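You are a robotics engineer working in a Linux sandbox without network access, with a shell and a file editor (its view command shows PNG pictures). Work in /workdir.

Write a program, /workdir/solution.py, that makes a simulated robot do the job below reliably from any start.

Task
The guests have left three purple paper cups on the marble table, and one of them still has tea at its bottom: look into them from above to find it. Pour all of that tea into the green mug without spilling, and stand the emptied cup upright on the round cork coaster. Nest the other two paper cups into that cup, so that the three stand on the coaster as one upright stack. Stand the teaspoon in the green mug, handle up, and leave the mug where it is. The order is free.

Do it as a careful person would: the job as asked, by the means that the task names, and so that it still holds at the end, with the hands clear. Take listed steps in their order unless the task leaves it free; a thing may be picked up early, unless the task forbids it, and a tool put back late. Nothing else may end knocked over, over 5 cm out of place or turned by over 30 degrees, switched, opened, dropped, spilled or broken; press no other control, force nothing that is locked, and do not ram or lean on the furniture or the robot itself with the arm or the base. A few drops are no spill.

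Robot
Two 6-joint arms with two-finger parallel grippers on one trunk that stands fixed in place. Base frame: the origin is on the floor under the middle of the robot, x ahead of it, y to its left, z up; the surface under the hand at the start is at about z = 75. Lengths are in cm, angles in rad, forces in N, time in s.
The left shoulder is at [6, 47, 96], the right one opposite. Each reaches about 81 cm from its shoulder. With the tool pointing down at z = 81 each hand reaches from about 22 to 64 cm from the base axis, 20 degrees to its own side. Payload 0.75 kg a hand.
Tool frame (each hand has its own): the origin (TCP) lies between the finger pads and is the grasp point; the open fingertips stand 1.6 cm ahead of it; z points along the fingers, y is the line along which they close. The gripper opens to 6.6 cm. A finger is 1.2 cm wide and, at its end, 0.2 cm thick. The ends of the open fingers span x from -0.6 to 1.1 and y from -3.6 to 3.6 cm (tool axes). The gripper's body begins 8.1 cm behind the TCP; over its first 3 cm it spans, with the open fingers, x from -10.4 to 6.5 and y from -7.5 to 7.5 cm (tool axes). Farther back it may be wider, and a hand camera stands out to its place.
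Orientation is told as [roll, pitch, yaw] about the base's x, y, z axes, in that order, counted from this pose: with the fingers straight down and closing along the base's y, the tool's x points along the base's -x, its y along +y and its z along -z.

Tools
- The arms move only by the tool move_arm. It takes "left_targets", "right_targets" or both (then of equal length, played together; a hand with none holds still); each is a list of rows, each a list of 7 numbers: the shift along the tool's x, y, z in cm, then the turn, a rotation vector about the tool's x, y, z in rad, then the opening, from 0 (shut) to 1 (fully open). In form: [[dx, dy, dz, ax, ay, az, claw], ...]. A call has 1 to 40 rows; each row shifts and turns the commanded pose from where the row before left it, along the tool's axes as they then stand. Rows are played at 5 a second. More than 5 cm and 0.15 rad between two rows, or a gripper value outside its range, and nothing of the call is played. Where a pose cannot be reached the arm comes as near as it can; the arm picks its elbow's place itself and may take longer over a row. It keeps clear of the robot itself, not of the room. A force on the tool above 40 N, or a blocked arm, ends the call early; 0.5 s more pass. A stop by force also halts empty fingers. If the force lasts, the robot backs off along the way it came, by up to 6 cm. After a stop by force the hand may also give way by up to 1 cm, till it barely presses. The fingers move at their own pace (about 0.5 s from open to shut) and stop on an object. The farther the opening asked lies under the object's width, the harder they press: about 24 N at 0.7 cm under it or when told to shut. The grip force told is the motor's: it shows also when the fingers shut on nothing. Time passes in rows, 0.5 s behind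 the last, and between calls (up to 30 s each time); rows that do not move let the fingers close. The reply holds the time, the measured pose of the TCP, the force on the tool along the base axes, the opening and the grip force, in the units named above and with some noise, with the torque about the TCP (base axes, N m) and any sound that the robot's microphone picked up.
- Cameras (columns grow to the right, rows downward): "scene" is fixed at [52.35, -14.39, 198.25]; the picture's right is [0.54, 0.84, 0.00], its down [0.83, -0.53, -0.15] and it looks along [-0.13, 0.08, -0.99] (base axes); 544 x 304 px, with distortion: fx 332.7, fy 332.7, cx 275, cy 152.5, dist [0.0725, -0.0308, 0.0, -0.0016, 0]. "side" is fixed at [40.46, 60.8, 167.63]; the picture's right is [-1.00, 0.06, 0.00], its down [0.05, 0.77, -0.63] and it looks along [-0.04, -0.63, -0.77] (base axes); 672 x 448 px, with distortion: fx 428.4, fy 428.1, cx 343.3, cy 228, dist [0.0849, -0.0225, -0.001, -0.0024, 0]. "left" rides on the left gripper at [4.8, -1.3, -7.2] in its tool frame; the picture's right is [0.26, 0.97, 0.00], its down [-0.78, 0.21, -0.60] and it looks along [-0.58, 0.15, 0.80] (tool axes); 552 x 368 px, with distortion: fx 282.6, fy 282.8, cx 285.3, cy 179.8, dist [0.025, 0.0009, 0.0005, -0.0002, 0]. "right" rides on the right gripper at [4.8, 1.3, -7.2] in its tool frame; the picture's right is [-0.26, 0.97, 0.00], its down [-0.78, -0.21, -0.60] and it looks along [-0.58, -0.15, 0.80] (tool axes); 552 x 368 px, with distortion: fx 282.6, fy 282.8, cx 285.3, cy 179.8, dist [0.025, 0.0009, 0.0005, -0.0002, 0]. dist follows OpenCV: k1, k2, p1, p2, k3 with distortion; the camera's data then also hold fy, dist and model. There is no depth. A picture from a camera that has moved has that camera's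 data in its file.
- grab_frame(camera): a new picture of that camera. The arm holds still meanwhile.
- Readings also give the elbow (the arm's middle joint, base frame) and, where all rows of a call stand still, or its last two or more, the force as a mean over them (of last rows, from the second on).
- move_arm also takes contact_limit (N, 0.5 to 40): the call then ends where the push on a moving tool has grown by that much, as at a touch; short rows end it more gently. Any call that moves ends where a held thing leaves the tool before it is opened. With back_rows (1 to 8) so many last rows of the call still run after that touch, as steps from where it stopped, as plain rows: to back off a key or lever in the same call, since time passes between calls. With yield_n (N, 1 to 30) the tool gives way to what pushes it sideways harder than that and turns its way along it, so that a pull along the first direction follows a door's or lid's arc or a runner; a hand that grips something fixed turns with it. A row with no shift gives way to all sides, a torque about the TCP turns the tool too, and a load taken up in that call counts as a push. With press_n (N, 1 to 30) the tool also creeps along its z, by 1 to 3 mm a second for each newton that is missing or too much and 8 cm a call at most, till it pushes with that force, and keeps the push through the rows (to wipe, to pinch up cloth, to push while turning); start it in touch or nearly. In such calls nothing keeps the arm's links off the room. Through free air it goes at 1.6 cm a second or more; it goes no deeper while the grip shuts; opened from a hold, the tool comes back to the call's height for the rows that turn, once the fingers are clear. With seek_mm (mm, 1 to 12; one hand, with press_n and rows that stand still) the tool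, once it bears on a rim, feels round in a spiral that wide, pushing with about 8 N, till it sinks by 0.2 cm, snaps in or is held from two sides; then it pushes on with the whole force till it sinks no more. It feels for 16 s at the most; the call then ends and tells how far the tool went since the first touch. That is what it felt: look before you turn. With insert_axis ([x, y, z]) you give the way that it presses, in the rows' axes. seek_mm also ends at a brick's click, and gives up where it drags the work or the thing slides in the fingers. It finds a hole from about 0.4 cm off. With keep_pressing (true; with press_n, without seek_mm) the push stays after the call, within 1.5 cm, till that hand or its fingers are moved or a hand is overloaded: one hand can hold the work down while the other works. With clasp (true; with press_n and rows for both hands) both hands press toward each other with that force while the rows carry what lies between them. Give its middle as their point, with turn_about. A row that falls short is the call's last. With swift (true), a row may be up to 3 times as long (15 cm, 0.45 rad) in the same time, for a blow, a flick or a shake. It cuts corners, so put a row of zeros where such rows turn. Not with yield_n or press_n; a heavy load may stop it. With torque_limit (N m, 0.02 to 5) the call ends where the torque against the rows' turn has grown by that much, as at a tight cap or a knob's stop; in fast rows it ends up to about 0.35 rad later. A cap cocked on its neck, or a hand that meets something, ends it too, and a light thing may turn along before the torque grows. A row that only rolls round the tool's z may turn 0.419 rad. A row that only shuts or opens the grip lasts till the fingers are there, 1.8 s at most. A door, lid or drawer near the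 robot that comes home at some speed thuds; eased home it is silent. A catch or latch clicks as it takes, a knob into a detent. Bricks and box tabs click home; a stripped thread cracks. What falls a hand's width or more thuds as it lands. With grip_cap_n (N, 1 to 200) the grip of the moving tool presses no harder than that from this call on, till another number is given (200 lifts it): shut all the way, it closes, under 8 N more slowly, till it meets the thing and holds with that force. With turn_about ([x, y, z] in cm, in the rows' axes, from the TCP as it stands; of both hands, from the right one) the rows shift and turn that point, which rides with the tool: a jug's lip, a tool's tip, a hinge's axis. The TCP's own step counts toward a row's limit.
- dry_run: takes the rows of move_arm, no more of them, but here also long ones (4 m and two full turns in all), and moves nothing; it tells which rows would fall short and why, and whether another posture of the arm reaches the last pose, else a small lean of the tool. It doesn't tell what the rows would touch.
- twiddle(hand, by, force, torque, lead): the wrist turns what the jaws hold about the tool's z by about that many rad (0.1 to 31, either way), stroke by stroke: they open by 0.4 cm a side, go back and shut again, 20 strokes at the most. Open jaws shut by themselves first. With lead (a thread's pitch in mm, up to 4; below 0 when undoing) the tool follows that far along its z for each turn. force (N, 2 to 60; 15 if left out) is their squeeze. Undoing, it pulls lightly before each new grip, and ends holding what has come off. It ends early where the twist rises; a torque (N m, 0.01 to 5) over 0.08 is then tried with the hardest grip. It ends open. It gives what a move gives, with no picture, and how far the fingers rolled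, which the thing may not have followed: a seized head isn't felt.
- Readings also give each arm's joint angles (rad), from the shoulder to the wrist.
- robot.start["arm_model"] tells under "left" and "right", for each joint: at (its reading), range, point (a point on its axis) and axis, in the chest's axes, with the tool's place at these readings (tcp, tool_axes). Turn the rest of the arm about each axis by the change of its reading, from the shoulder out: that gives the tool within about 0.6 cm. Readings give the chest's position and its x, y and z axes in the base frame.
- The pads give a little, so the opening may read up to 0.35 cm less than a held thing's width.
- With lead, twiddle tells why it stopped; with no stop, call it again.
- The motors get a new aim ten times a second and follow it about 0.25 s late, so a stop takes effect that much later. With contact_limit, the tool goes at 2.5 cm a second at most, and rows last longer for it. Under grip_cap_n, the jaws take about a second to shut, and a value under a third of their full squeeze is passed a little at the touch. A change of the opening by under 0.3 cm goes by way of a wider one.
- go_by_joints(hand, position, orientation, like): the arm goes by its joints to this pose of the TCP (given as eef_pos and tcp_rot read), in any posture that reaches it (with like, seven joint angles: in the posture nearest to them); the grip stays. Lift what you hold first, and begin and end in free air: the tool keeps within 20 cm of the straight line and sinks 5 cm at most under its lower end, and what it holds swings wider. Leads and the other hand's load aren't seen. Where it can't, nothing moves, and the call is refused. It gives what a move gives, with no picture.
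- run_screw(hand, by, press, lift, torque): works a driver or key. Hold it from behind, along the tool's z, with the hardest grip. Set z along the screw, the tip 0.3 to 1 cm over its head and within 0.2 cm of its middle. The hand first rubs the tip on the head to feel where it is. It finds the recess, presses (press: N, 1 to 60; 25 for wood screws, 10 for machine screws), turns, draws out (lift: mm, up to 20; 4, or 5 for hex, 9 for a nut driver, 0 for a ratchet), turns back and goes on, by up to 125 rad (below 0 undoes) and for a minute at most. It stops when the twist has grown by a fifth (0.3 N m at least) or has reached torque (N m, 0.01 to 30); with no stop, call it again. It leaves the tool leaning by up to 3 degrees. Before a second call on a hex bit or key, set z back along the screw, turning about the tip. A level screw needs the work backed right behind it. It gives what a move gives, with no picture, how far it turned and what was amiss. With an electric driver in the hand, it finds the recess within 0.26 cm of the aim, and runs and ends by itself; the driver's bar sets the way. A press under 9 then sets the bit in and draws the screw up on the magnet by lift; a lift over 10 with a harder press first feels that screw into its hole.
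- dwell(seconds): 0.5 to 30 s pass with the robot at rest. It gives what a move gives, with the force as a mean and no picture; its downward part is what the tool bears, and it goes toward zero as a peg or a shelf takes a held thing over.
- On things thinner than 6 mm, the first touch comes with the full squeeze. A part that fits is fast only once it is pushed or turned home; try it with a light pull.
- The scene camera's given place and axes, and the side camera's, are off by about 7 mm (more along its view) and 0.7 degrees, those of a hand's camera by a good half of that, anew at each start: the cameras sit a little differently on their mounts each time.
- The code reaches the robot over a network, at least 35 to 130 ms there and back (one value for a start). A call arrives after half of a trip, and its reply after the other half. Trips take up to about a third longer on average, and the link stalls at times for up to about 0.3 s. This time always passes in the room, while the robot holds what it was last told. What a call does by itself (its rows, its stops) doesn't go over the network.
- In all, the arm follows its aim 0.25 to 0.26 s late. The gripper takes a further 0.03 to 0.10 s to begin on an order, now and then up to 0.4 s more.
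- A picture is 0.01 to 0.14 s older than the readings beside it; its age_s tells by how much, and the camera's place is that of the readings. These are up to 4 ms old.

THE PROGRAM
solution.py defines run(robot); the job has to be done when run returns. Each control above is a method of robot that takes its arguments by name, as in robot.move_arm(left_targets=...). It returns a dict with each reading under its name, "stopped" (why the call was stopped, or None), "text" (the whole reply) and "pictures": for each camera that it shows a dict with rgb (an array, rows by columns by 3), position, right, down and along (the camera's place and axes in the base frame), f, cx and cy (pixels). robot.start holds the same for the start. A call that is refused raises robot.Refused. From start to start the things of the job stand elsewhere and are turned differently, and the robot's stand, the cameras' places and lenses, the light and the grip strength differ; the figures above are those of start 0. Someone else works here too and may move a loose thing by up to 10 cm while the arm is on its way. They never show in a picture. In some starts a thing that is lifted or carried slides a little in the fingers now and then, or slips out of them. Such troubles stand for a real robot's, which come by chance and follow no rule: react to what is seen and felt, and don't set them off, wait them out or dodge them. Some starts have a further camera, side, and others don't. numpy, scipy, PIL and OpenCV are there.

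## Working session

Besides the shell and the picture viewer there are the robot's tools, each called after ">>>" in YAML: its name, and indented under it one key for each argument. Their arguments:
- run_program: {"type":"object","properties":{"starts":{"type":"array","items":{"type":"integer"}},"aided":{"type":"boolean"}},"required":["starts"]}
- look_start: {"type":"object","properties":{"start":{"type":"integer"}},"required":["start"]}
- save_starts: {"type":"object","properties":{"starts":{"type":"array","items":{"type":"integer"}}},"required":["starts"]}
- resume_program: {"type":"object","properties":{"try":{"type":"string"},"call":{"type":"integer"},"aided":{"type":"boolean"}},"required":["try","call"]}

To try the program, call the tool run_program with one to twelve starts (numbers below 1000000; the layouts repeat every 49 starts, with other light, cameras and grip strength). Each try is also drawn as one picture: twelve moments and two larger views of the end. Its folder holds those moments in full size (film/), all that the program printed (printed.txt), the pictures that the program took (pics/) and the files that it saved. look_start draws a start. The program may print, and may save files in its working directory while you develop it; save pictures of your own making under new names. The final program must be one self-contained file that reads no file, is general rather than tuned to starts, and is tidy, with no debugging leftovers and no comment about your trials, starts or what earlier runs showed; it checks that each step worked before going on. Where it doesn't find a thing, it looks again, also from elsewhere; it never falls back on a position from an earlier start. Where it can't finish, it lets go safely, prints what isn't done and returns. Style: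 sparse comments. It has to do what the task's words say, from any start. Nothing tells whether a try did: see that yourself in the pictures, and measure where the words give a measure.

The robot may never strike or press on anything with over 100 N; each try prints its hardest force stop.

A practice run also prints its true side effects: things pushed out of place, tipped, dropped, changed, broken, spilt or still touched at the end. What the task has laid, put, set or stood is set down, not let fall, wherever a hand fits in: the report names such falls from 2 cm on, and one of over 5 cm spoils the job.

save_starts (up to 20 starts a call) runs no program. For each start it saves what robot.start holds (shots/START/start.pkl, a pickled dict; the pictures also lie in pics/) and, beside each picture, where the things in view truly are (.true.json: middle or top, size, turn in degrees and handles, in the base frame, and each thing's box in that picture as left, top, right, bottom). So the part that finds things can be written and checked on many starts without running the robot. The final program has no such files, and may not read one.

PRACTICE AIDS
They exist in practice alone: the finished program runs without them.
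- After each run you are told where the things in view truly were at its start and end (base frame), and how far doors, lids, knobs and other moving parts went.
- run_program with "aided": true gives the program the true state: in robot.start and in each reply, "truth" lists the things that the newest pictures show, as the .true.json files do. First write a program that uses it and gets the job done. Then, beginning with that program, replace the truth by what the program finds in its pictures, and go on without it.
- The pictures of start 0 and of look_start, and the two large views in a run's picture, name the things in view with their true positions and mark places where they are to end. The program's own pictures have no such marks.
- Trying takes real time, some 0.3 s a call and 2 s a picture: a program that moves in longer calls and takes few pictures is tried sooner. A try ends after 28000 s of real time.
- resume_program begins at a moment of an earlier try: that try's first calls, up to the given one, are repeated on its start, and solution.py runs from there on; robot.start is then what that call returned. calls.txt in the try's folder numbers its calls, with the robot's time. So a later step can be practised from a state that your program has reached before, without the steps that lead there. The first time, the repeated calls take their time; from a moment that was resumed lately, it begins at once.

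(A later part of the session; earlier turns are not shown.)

View /workdir/v/ends075.png

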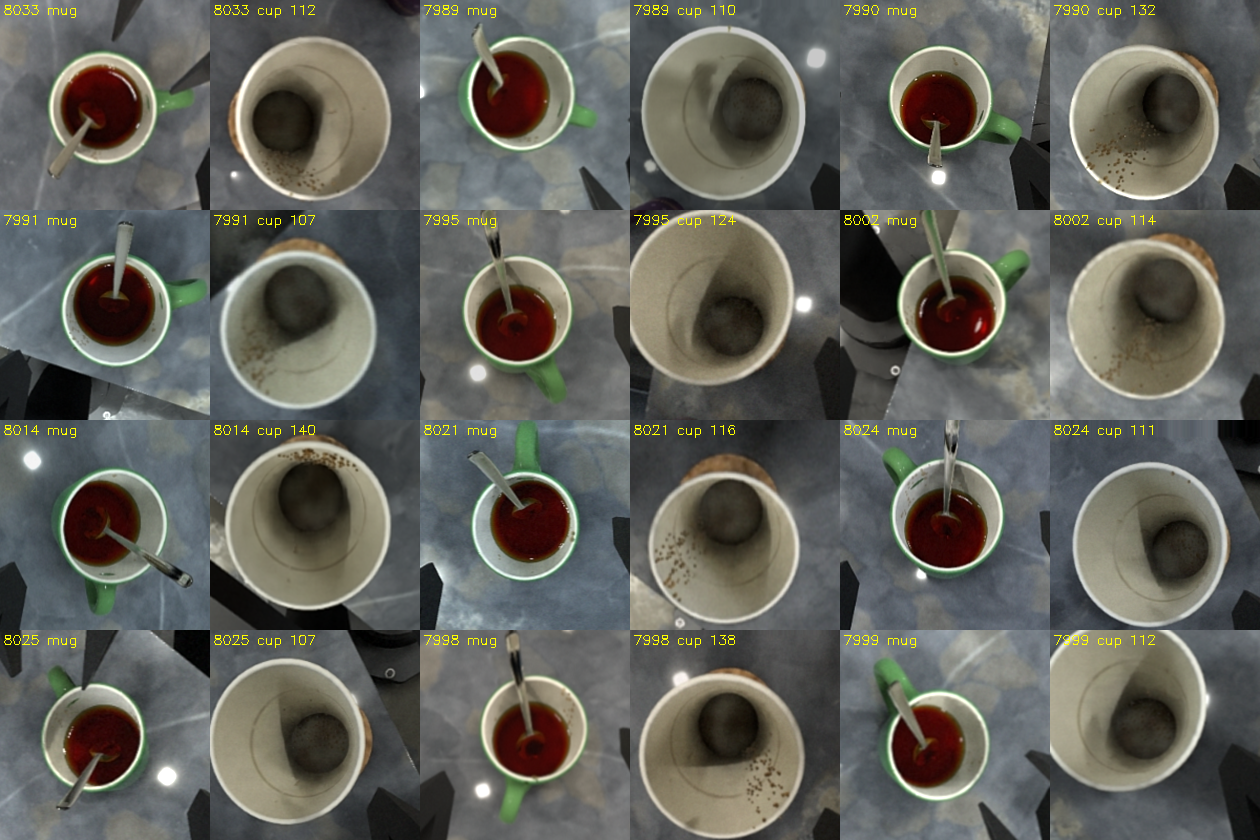

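>>> run_program:
  starts: [9034,9048,9035,9039,9047,9017,9021,9025,9041,9057,9060,9064]

```text
start 9034: the program ran to its end; ended at 418 s after 231 calls; force stops 0; side effects: none; picture: runs/076_start9034/film.png
truly, at the start (base frame, cm): used paper cup middle [32.6, 12.2, 82.7], turned 159.0 degrees; mug middle [36.5, -12.6, 79.7], turned 127.0 degrees; coaster top [29.0, 25.5, 75.6], turned -90.0 degrees; used paper cup middle [56.3, 23.9, 82.7], turned 52.0 degrees; cup near top [32.6, 12.2, 75.9], turned 159.0 degrees; used paper cup middle [37.8, 38.9, 82.7], turned 140.0 degrees; cup far top [56.3, 23.9, 75.9], turned 52.0 degrees; teaspoon middle [29.6, -43.2, 75.7], turned -57.0 degrees; mug green top [37.6, -14.0, 75.7], turned 127.0 degrees; coaster middle [29.0, 25.5, 75.3], turned -90.0 degrees
truly, at the end (base frame, cm): used paper cup middle [28.7, 25.7, 83.3], turned -174.0 degrees; mug middle [36.5, -12.6, 79.7], turned 127.0 degrees; coaster top [29.0, 25.5, 75.6], turned -90.0 degrees; used paper cup middle [28.7, 25.7, 84.7], turned 113.0 degrees; cup near top [28.7, 25.7, 76.5], turned -174.0 degrees; used paper cup middle [28.7, 25.7, 86.1], turned 23.0 degrees; cup right top [28.7, 25.7, 77.9], turned 113.0 degrees; teaspoon middle [37.2, -12.1, 81.9], turned -75.0 degrees; mug green top [37.6, -14.0, 75.7], turned 127.0 degrees
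All done.

start 9048: the program ran to its end; ended at 475 s after 269 calls; force stops 0; side effects: none; picture: runs/076_start9048/film.png
truly, at the start (base frame, cm): used paper cup middle [31.8, 1.8, 82.7], turned -76.0 degrees; mug middle [41.8, -19.9, 79.7], turned 42.0 degrees; coaster top [42.2, 18.6, 75.6], turned 177.0 degrees; used paper cup middle [56.1, 9.4, 82.7], turned 42.0 degrees; used paper cup middle [34.4, 31.5, 82.7], turned 12.0 degrees; cup far top [56.1, 9.4, 75.9], turned 42.0 degrees; teaspoon middle [27.7, -50.8, 75.7], turned -12.0 degrees; mug green top [40.5, -21.1, 75.7], turned 42.0 degrees; coaster middle [42.2, 18.6, 75.3], turned 177.0 degrees
truly, at the end (base frame, cm): used paper cup middle [42.2, 18.5, 83.3], turned -45.0 degrees; mug middle [41.8, -19.9, 79.7], turned 42.0 degrees; coaster top [42.3, 18.6, 75.6], turned 177.0 degrees; used paper cup middle [42.2, 18.5, 85.2], turned -18.0 degrees; cup near top [42.2, 18.5, 76.5], turned -45.0 degrees; used paper cup middle [42.2, 18.5, 86.5], turned 36.0 degrees; cup right top [42.2, 18.4, 78.3], turned -18.0 degrees; teaspoon middle [40.0, -19.1, 82.0], turned -78.0 degrees
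All done.

start 9035: the program ran to its end; ended at 409 s after 227 calls; force stops 0; side effects: none; picture: runs/076_start9035/film.png
truly, at the start (base frame, cm): used paper cup middle [50.2, 3.1, 82.7], turned -148.0 degrees; mug middle [42.2, -18.1, 79.7], turned 101.0 degrees; coaster top [39.1, 32.5, 75.6], turned -144.0 degrees; used paper cup middle [59.9, 26.3, 82.7], turned -161.0 degrees; used paper cup middle [55.6, 42.2, 82.7], turned -18.0 degrees; cup far top [59.9, 26.3, 75.9], turned -161.0 degrees; teaspoon middle [51.2, -52.7, 75.7], turned -177.0 degrees; coaster middle [39.1, 32.5, 75.3], turned -144.0 degrees
truly, at the end (base frame, cm): used paper cup middle [38.8, 32.2, 83.3], turned -101.0 degrees; mug middle [42.2, -18.1, 79.7], turned 101.0 degrees; coaster top [39.1, 32.5, 75.6], turned -144.0 degrees; used paper cup middle [38.8, 32.2, 85.0], turned -33.0 degrees; cup near top [38.8, 32.2, 76.5], turned -101.0 degrees; used paper cup middle [38.8, 32.2, 86.4], turned -160.0 degrees; cup right top [38.8, 32.2, 78.2], turned -33.0 degrees; teaspoon middle [41.1, -17.9, 82.2], turned -56.0 degrees; coaster middle [39.1, 32.5, 75.3], turned -144.0 degrees
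All done.

start 9039: the program ran to its end; ended at 394 s after 200 calls; force stops 0; side effects: none; picture: runs/076_start9039/film.png
truly, at the start (base frame, cm): used paper cup middle [34.6, 20.4, 82.7], turned -44.0 degrees; mug middle [34.6, 5.3, 79.7], turned 43.0 degrees; coaster top [32.6, 39.3, 75.6], turned -84.0 degrees; used paper cup middle [48.9, 35.6, 82.7], turned -103.0 degrees; used paper cup middle [38.7, 56.2, 82.7], turned 43.0 degrees; cup far top [48.9, 35.6, 75.9], turned -103.0 degrees; teaspoon middle [47.8, -34.4, 75.7], turned -87.0 degrees; mug green top [33.3, 4.1, 75.7], turned 43.0 degrees
truly, at the end (base frame, cm): used paper cup middle [32.6, 39.3, 83.3], turned -14.0 degrees; mug middle [34.6, 5.3, 79.7], turned 43.0 degrees; coaster top [32.6, 39.3, 75.6], turned -84.0 degrees; used paper cup middle [32.6, 39.3, 84.7], turned -104.0 degrees; cup near top [32.6, 39.3, 76.5], turned -14.0 degrees; used paper cup middle [32.6, 39.3, 86.5], turned 11.0 degrees; cup far top [32.6, 39.3, 77.8], turned -104.0 degrees; teaspoon middle [32.2, 6.4, 82.3], turned -66.0 degrees; mug green top [33.3, 4.1, 75.7], turned 43.0 degrees; coaster middle [32.6, 39.3, 75.3], turned -84.0 degrees
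All done.

start 9047: the program ran to its end; ended at 374 s after 187 calls; force stops 0; side effects: none; picture: runs/076_start9047/film.png
truly, at the start (base frame, cm): used paper cup middle [27.5, 16.9, 82.7], turned -46.0 degrees; mug middle [38.5, -2.9, 79.7], turned -55.0 degrees; coaster top [28.8, 31.7, 75.6], turned 167.0 degrees; used paper cup middle [48.9, 23.1, 82.7], turned 55.0 degrees; used paper cup middle [30.0, 49.0, 82.7], turned -49.0 degrees; cup far top [48.9, 23.1, 75.9], turned 55.0 degrees; teaspoon middle [32.8, -35.1, 75.7], turned -70.0 degrees; mug green top [37.5, -1.4, 75.7], turned -55.0 degrees; coaster middle [28.8, 31.7, 75.3], turned 167.0 degrees
truly, at the end (base frame, cm): used paper cup middle [28.8, 32.0, 83.3], turned -17.0 degrees; mug middle [38.5, -2.9, 79.7], turned -55.0 degrees; coaster top [28.8, 31.7, 75.6], turned 167.0 degrees; used paper cup middle [28.8, 32.0, 85.1], turned -76.0 degrees; cup near top [28.8, 32.0, 76.5], turned -17.0 degrees; used paper cup middle [28.8, 32.0, 86.7], turned 53.0 degrees; cup right top [28.8, 32.0, 78.2], turned -76.0 degrees; teaspoon middle [37.1, 1.1, 82.3], turned -88.0 degrees; mug green top [37.5, -1.4, 75.7], turned -55.0 degrees; coaster middle [28.8, 31.7, 75.3], turned 167.0 degrees
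All done.

start 9017: the program ran to its end; ended at 393 s after 213 calls; force stops 0; side effects: none; picture: runs/076_start9017/film.png
truly, at the start (base frame, cm): used paper cup middle [38.3, 18.8, 82.7], turned -175.0 degrees; mug middle [43.9, -2.6, 79.7], turned -53.0 degrees; coaster top [33.2, 43.0, 75.6], turned 83.0 degrees; used paper cup middle [61.3, 26.9, 82.7], turned 66.0 degrees; cup near top [38.3, 18.8, 75.9], turned -175.0 degrees; used paper cup middle [46.4, 35.6, 82.7], turned 70.0 degrees; cup far top [61.3, 26.9, 75.9], turned 66.0 degrees; teaspoon middle [39.9, -43.9, 75.7], turned 145.0 degrees; mug green top [42.8, -1.2, 75.7], turned -53.0 degrees; coaster middle [33.2, 43.0, 75.3], turned 83.0 degrees
truly, at the end (base frame, cm): used paper cup middle [33.1, 42.8, 83.3], turned -147.0 degrees; mug middle [43.9, -2.6, 79.7], turned -53.0 degrees; coaster top [33.2, 43.0, 75.6], turned 83.0 degrees; used paper cup middle [33.1, 42.8, 84.7], turned 86.0 degrees; cup near top [33.1, 42.8, 76.5], turned -147.0 degrees; used paper cup middle [33.1, 42.8, 86.4], turned 109.0 degrees; cup right top [33.1, 42.8, 77.8], turned 86.0 degrees; teaspoon middle [45.4, -0.9, 82.3], turned -169.0 degrees; mug green top [42.8, -1.2, 75.7], turned -53.0 degrees; coaster middle [33.2, 43.0, 75.3], turned 83.0 degrees
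All done.

start 9021: the program ran to its end; ended at 389 s after 206 calls; force stops 0; side effects: none; picture: runs/076_start9021/film.png
truly, at the start (base frame, cm): used paper cup middle [36.1, 7.9, 82.7], turned 20.0 degrees; mug middle [25.3, -11.6, 79.7], turned -85.0 degrees; coaster top [28.4, 25.0, 75.6], turned 25.0 degrees; used paper cup middle [61.7, 21.6, 82.7], turned 37.0 degrees; used paper cup middle [41.3, 40.2, 82.7], turned 104.0 degrees; cup far top [61.7, 21.6, 75.9], turned 37.0 degrees; teaspoon middle [44.8, -47.5, 75.7], turned -74.0 degrees; mug green top [25.1, -9.8, 75.7], turned -85.0 degrees; coaster middle [28.4, 25.0, 75.3], turned 25.0 degrees
truly, at the end (base frame, cm): used paper cup middle [28.4, 25.0, 83.3], turned 31.0 degrees; mug middle [25.3, -11.6, 79.7], turned -85.0 degrees; coaster top [28.4, 25.0, 75.6], turned 25.0 degrees; used paper cup middle [28.4, 25.0, 85.1], turned 91.0 degrees; cup near top [28.4, 25.0, 76.5], turned 31.0 degrees; used paper cup middle [28.4, 25.0, 86.9], turned -8.0 degrees; cup right top [28.4, 25.0, 78.3], turned 91.0 degrees; teaspoon middle [23.0, -8.1, 82.4], turned -38.0 degrees; mug green top [25.1, -9.8, 75.7], turned -85.0 degrees
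All done.

start 9025: the program ran to its end; ended at 618 s after 343 calls; force stops 0; side effects: none; picture: runs/076_start9025/film.png
truly, at the start (base frame, cm): used paper cup middle [46.4, 11.2, 82.7], turned 134.0 degrees; mug middle [47.8, -15.7, 79.7], turned -33.0 degrees; coaster top [41.5, 26.9, 75.6], turned 53.0 degrees; used paper cup middle [66.4, 23.6, 82.7], turned -57.0 degrees; used paper cup middle [51.0, 48.1, 82.7], turned 167.0 degrees; cup far top [66.4, 23.6, 75.9], turned -57.0 degrees; teaspoon middle [40.8, -33.5, 75.7], turned -85.0 degrees; mug green top [46.3, -14.7, 75.7], turned -33.0 degrees; coaster middle [41.5, 26.9, 75.3], turned 53.0 degrees
truly, at the end (base frame, cm): used paper cup middle [42.0, 26.2, 83.3], turned 180.0 degrees; mug middle [47.8, -15.7, 79.7], turned -33.0 degrees; coaster top [41.5, 26.9, 75.6], turned 53.0 degrees; used paper cup middle [42.0, 26.2, 84.7], turned 144.0 degrees; cup near top [42.0, 26.2, 76.5], turned 180.0 degrees; used paper cup middle [42.0, 26.2, 86.0], turned -54.0 degrees; cup right top [42.0, 26.2, 77.8], turned 144.0 degrees; teaspoon middle [48.0, -15.8, 82.0], turned 152.0 degrees; mug green top [46.3, -14.7, 75.7], turned -33.0 degrees
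Setback: the right arm stopped early: stopped in row 12 (right hand): the held thing left the tool; the commanded pose is now the measured one
All done.

start 9041: the program ran to its end; ended at 375 s after 206 calls; force stops 0; side effects: none; picture: runs/076_start9041/film.png
truly, at the start (base frame, cm): used paper cup middle [40.4, 23.8, 82.7], turned 39.0 degrees; mug middle [47.6, 6.8, 79.7], turned 75.0 degrees; coaster top [33.9, 39.4, 75.6], turned -112.0 degrees; used paper cup middle [59.2, 33.8, 82.7], turned 21.0 degrees; used paper cup middle [47.6, 56.5, 82.7], turned -88.0 degrees; cup far top [59.2, 33.8, 75.9], turned 21.0 degrees; teaspoon middle [34.5, -47.5, 75.7], turned 105.0 degrees; mug green top [47.1, 5.1, 75.7], turned 75.0 degrees; coaster middle [33.9, 39.4, 75.3], turned -112.0 degrees
truly, at the end (base frame, cm): used paper cup middle [34.1, 39.2, 83.3], turned 56.0 degrees; mug middle [47.6, 6.8, 79.7], turned 75.0 degrees; coaster top [33.9, 39.4, 75.6], turned -112.0 degrees; used paper cup middle [34.1, 39.2, 85.0], turned -120.0 degrees; cup near top [34.1, 39.2, 76.5], turned 56.0 degrees; used paper cup middle [34.1, 39.2, 86.7], turned 38.0 degrees; cup right top [34.1, 39.2, 78.2], turned -120.0 degrees; teaspoon middle [49.5, 5.6, 82.3], turned -167.0 degrees; mug green top [47.1, 5.1, 75.7], turned 75.0 degrees; coaster middle [33.9, 39.4, 75.3], turned -112.0 degrees
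All done.

start 9057: the program ran to its end; ended at 445 s after 239 calls; force stops 0; side effects: none; picture: runs/076_start9057/film.png
truly, at the start (base frame, cm): used paper cup middle [31.1, 6.4, 82.7], turned -39.0 degrees; mug middle [44.0, 2.8, 79.7], turned 83.0 degrees; coaster top [26.9, 20.4, 75.6], turned 10.0 degrees; used paper cup middle [51.3, 29.7, 82.7], turned -164.0 degrees; cup near top [31.1, 6.4, 75.9], turned -39.0 degrees; used paper cup middle [39.3, 43.2, 82.7], turned 153.0 degrees; cup far top [51.3, 29.7, 75.9], turned -164.0 degrees; teaspoon middle [38.3, -38.0, 75.7], turned 103.0 degrees; mug green top [43.8, 1.0, 75.7], turned 83.0 degrees; coaster middle [26.9, 20.4, 75.3], turned 10.0 degrees
truly, at the end (base frame, cm): used paper cup middle [27.2, 20.0, 83.3], turned -18.0 degrees; mug middle [44.0, 2.8, 79.7], turned 83.0 degrees; coaster top [26.9, 20.4, 75.6], turned 10.0 degrees; used paper cup middle [27.2, 20.0, 84.7], turned 127.0 degrees; cup near top [27.2, 20.0, 76.5], turned -18.0 degrees; used paper cup middle [27.2, 20.0, 86.3], turned 167.0 degrees; cup right top [27.2, 20.0, 77.8], turned 127.0 degrees; teaspoon middle [41.5, 1.0, 82.0], turned 0.0 degrees; mug green top [43.8, 1.0, 75.7], turned 83.0 degrees
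All done.

start 9060: the program ran to its end; ended at 386 s after 207 calls; force stops 0; side effects: none; picture: runs/076_start9060/film.png
truly, at the start (base frame, cm): used paper cup middle [32.7, 22.2, 82.7], turned 176.0 degrees; mug middle [41.0, 4.3, 79.7], turned -52.0 degrees; coaster top [42.4, 38.2, 75.6], turned 75.0 degrees; used paper cup middle [59.7, 33.5, 82.7], turned 62.0 degrees; used paper cup middle [35.7, 53.4, 82.7], turned -58.0 degrees; teaspoon middle [39.5, -23.9, 75.7], turned -71.0 degrees; mug green top [39.9, 5.7, 75.7], turned -52.0 degrees; coaster middle [42.4, 38.2, 75.3], turned 75.0 degrees
truly, at the end (base frame, cm): used paper cup middle [42.3, 38.1, 83.3], turned -152.0 degrees; mug middle [41.0, 4.3, 79.7], turned -52.0 degrees; coaster top [42.4, 38.2, 75.6], turned 75.0 degrees; used paper cup middle [42.3, 38.1, 85.2], turned -88.0 degrees; cup near top [42.3, 38.1, 76.5], turned -152.0 degrees; used paper cup middle [42.3, 38.1, 86.9], turned 62.0 degrees; cup right top [42.3, 38.1, 78.3], turned -88.0 degrees; teaspoon middle [39.4, 8.2, 82.3], turned -72.0 degrees; mug green top [39.9, 5.7, 75.7], turned -52.0 degrees; coaster middle [42.4, 38.2, 75.3], turned 75.0 degrees
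All done.

start 9064: the program ran to its end; ended at 374 s after 213 calls; force stops 0; side effects: none; picture: runs/076_start9064/film.png
truly, at the start (base frame, cm): used paper cup middle [40.4, 12.5, 82.7], turned -23.0 degrees; mug middle [39.4, -4.8, 79.7], turned 61.0 degrees; coaster top [39.0, 28.9, 75.6], turned -42.0 degrees; used paper cup middle [53.6, 30.4, 82.7], turned 9.0 degrees; used paper cup middle [45.7, 44.0, 82.7], turned -12.0 degrees; teaspoon middle [49.9, -41.7, 75.7], turned -75.0 degrees; mug green top [38.5, -6.4, 75.7], turned 61.0 degrees; coaster middle [39.0, 28.9, 75.3], turned -42.0 degrees
truly, at the end (base frame, cm): used paper cup middle [39.1, 29.4, 83.3], turned -12.0 degrees; mug middle [39.4, -4.8, 79.7], turned 61.0 degrees; coaster top [39.0, 28.9, 75.6], turned -42.0 degrees; used paper cup middle [39.1, 29.4, 85.2], turned 16.0 degrees; cup near top [39.1, 29.4, 76.5], turned -12.0 degrees; used paper cup middle [39.1, 29.4, 86.6], turned -40.0 degrees; cup far top [39.1, 29.4, 78.3], turned 16.0 degrees; teaspoon middle [37.8, -3.9, 82.3], turned -61.0 degrees; mug green top [38.5, -6.4, 75.7], turned 61.0 degrees; coaster middle [39.0, 28.9, 75.3], turned -42.0 degrees
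All done.
```

```bash
cd /workdir && python3 dev/ends.py 076 v/ends076.png 9034:37.6,-14:28.7,25.7 9048:40.5,-21.1:42.2,18.5 9035:42.5,-19.8:38.8,32.2 9039:33.3,4.1:32.6,39.3 9047:37.5,-1.4:28.8,32 9017:42.8,-1.2:33.1,42.8 9021:25.1,-9.8:28.4,25 9025:46.3,-14.7:42,26.2 9041:47.1,5.1:34.1,39.2 9057:43.8,1:27.2,20 9060:39.9,5.7:42.3,38.1 9064:38.5,-6.4:39.1,29.4; cat runs/076_start9025/printed.txt; grep -n -i -B3 -A3 "left the tool" runs/076_start9025/calls.txt | cut -c1-260; ls runs/076_start9025; cmp solution.py old/run075.py && echo unchanged
```

```text
Setback: the right arm stopped early: stopped in row 12 (right hand): the held thing left the tool; the commanded pose is now the measured one
All done.
calls.txt
film
film.png
pics
printed.txt
solution.py
unchanged
```

View /workdir/runs/076_start9025/film.png

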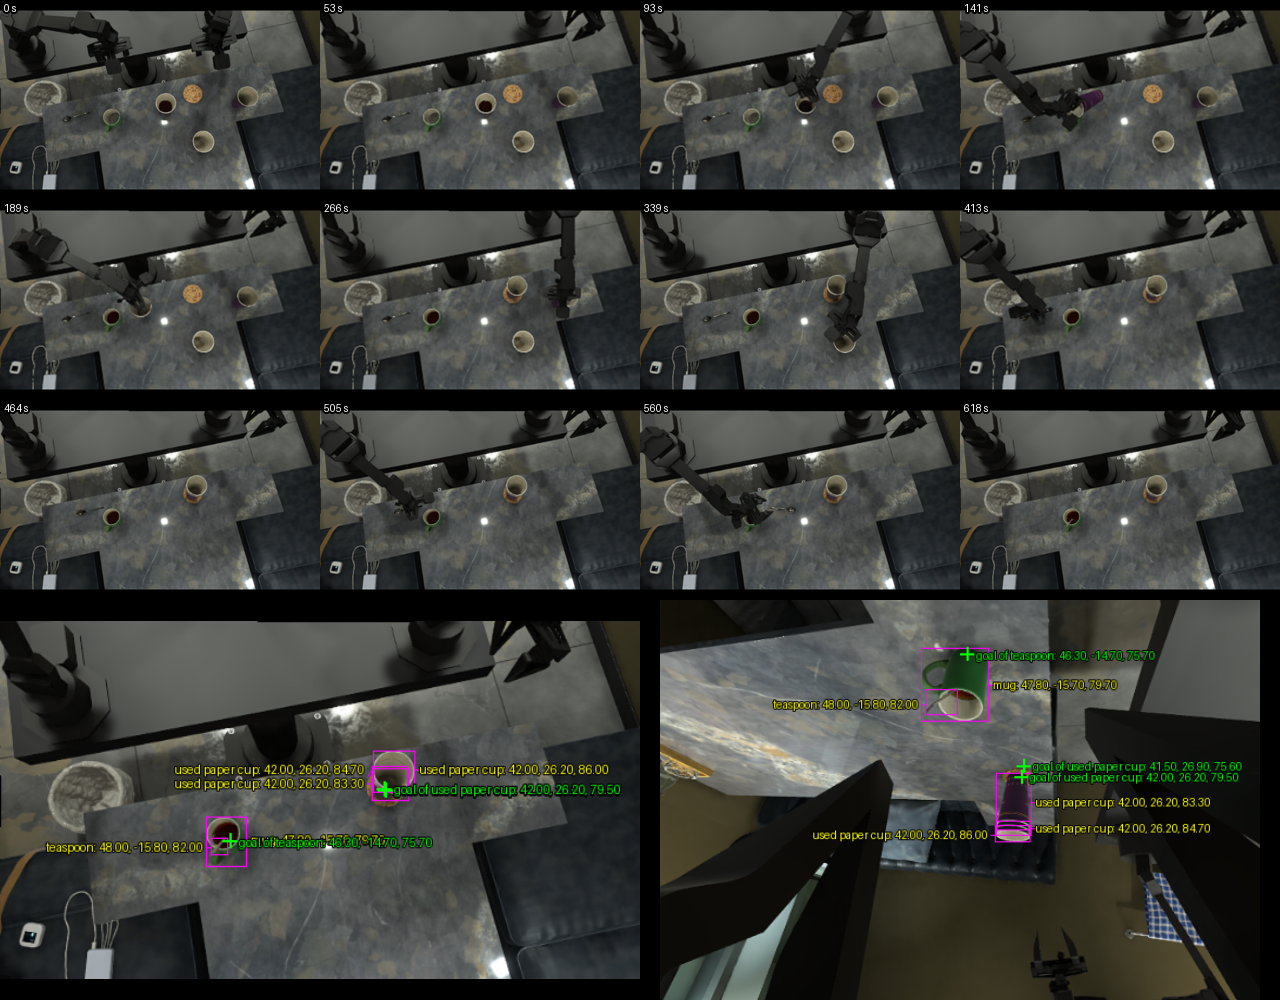

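View /workdir/v/ends076.png

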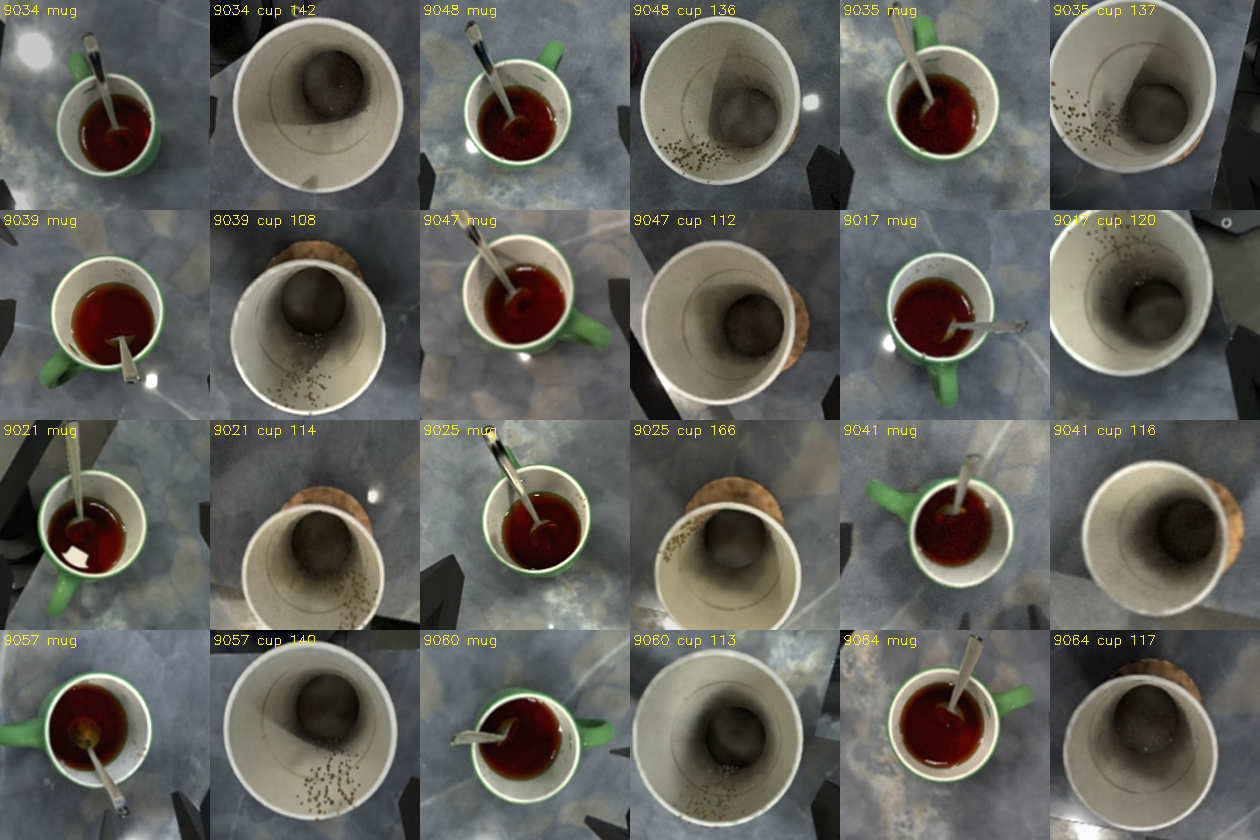

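```bash
cd /workdir && cat dev/ends.py; python3 -m py_compile solution.py && echo compiles; cmp solution.py runs/076_start9064/solution.py && echo "same as tested"; grep -nE "^(import|from) " solution.py; grep -nE "#" solution.py | wc -l
```

```text
import sys, json, glob, numpy as np, cv2
run=sys.argv[1]; out=sys.argv[2]
items=[a.split(':') for a in sys.argv[3:]]
def proj(c,p):
    d=np.array(p)-c['position']; z=d@c['along']
    return np.array([c['cx']+c['f']*(d@c['right'])/z, c['cy']+c['f']*(d@c['down'])/z]), z
def crop(f,c,p,cm,label):
    im=cv2.imread(f); uv,z=proj(c,p); r=int(c['f']*cm/z)
    im=cv2.getRectSubPix(im,(2*r,2*r),tuple(map(float,uv)))
    im=cv2.resize(im,(210,210),interpolation=cv2.INTER_CUBIC)
    im=np.clip(im*(200/max(np.percentile(im,98),1)),0,255).astype(np.uint8)
    cv2.putText(im,label,(3,14),0,0.45,(0,255,255),1); return im
tiles=[]
for s,mug,co in items:
    mug=[float(v) for v in mug.split(',')]; co=[float(v) for v in co.split(',')]
    fs=sorted(glob.glob(f'runs/{run}_start{s}/pics/*_left.png')+glob.glob(f'runs/{run}_start{s}/pics/*_right.png'))
    cs=[json.load(open(f[:-3]+'json')) for f in fs]
    cs=[{k:(np.array(v) if isinstance(v,list) else v) for k,v in c.items()} for c in cs]
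    def over(c,xy): return np.hypot(*(c['position'][:2]-xy))/(c['position'][2]-76)
    m=[i for i,c in enumerate(cs) if over(c,mug)<0.4][-1]
    def centred(c,p,lo,hi):
        uv,z=proj(c,p); return lo<z<hi and np.hypot(uv[0]-c['cx'],uv[1]-c['cy'])<130 and np.hypot(*(c['position'][:2]-p[:2]))<0.36*z
    k=[i for i in range(1,len(cs)) if centred(cs[i],np.array(co+[91]),15.5,30) and centred(cs[i-1],np.array(mug+[84.4]),15.5,30) and int(fs[i].split('/')[-1][:3])>85] or [m]
    tiles+= [crop(fs[m],cs[m],mug+[83],8,f'{s} mug'), crop(fs[k[0]],cs[k[0]],co+[84],8,f'{s} cup '+fs[k[0]].split('/')[-1][:3])]
while len(tiles)%6: tiles.append(np.zeros_like(tiles[0]))
cv2.imwrite(out,np.vstack([np.hstack(tiles[i:i+6]) for i in range(0,len(tiles),6)]))
compiles
same as tested
6:from collections import namedtuple
7:from contextlib import suppress
8:from copy import copy
9:from functools import cache
10:from itertools import product
12:import cv2
13:import numpy as np
14:from scipy.ndimage import map_coordinates, maximum_filter1d
15:from scipy.spatial import ConvexHull
16:from scipy.spatial.transform import Rotation
13
```

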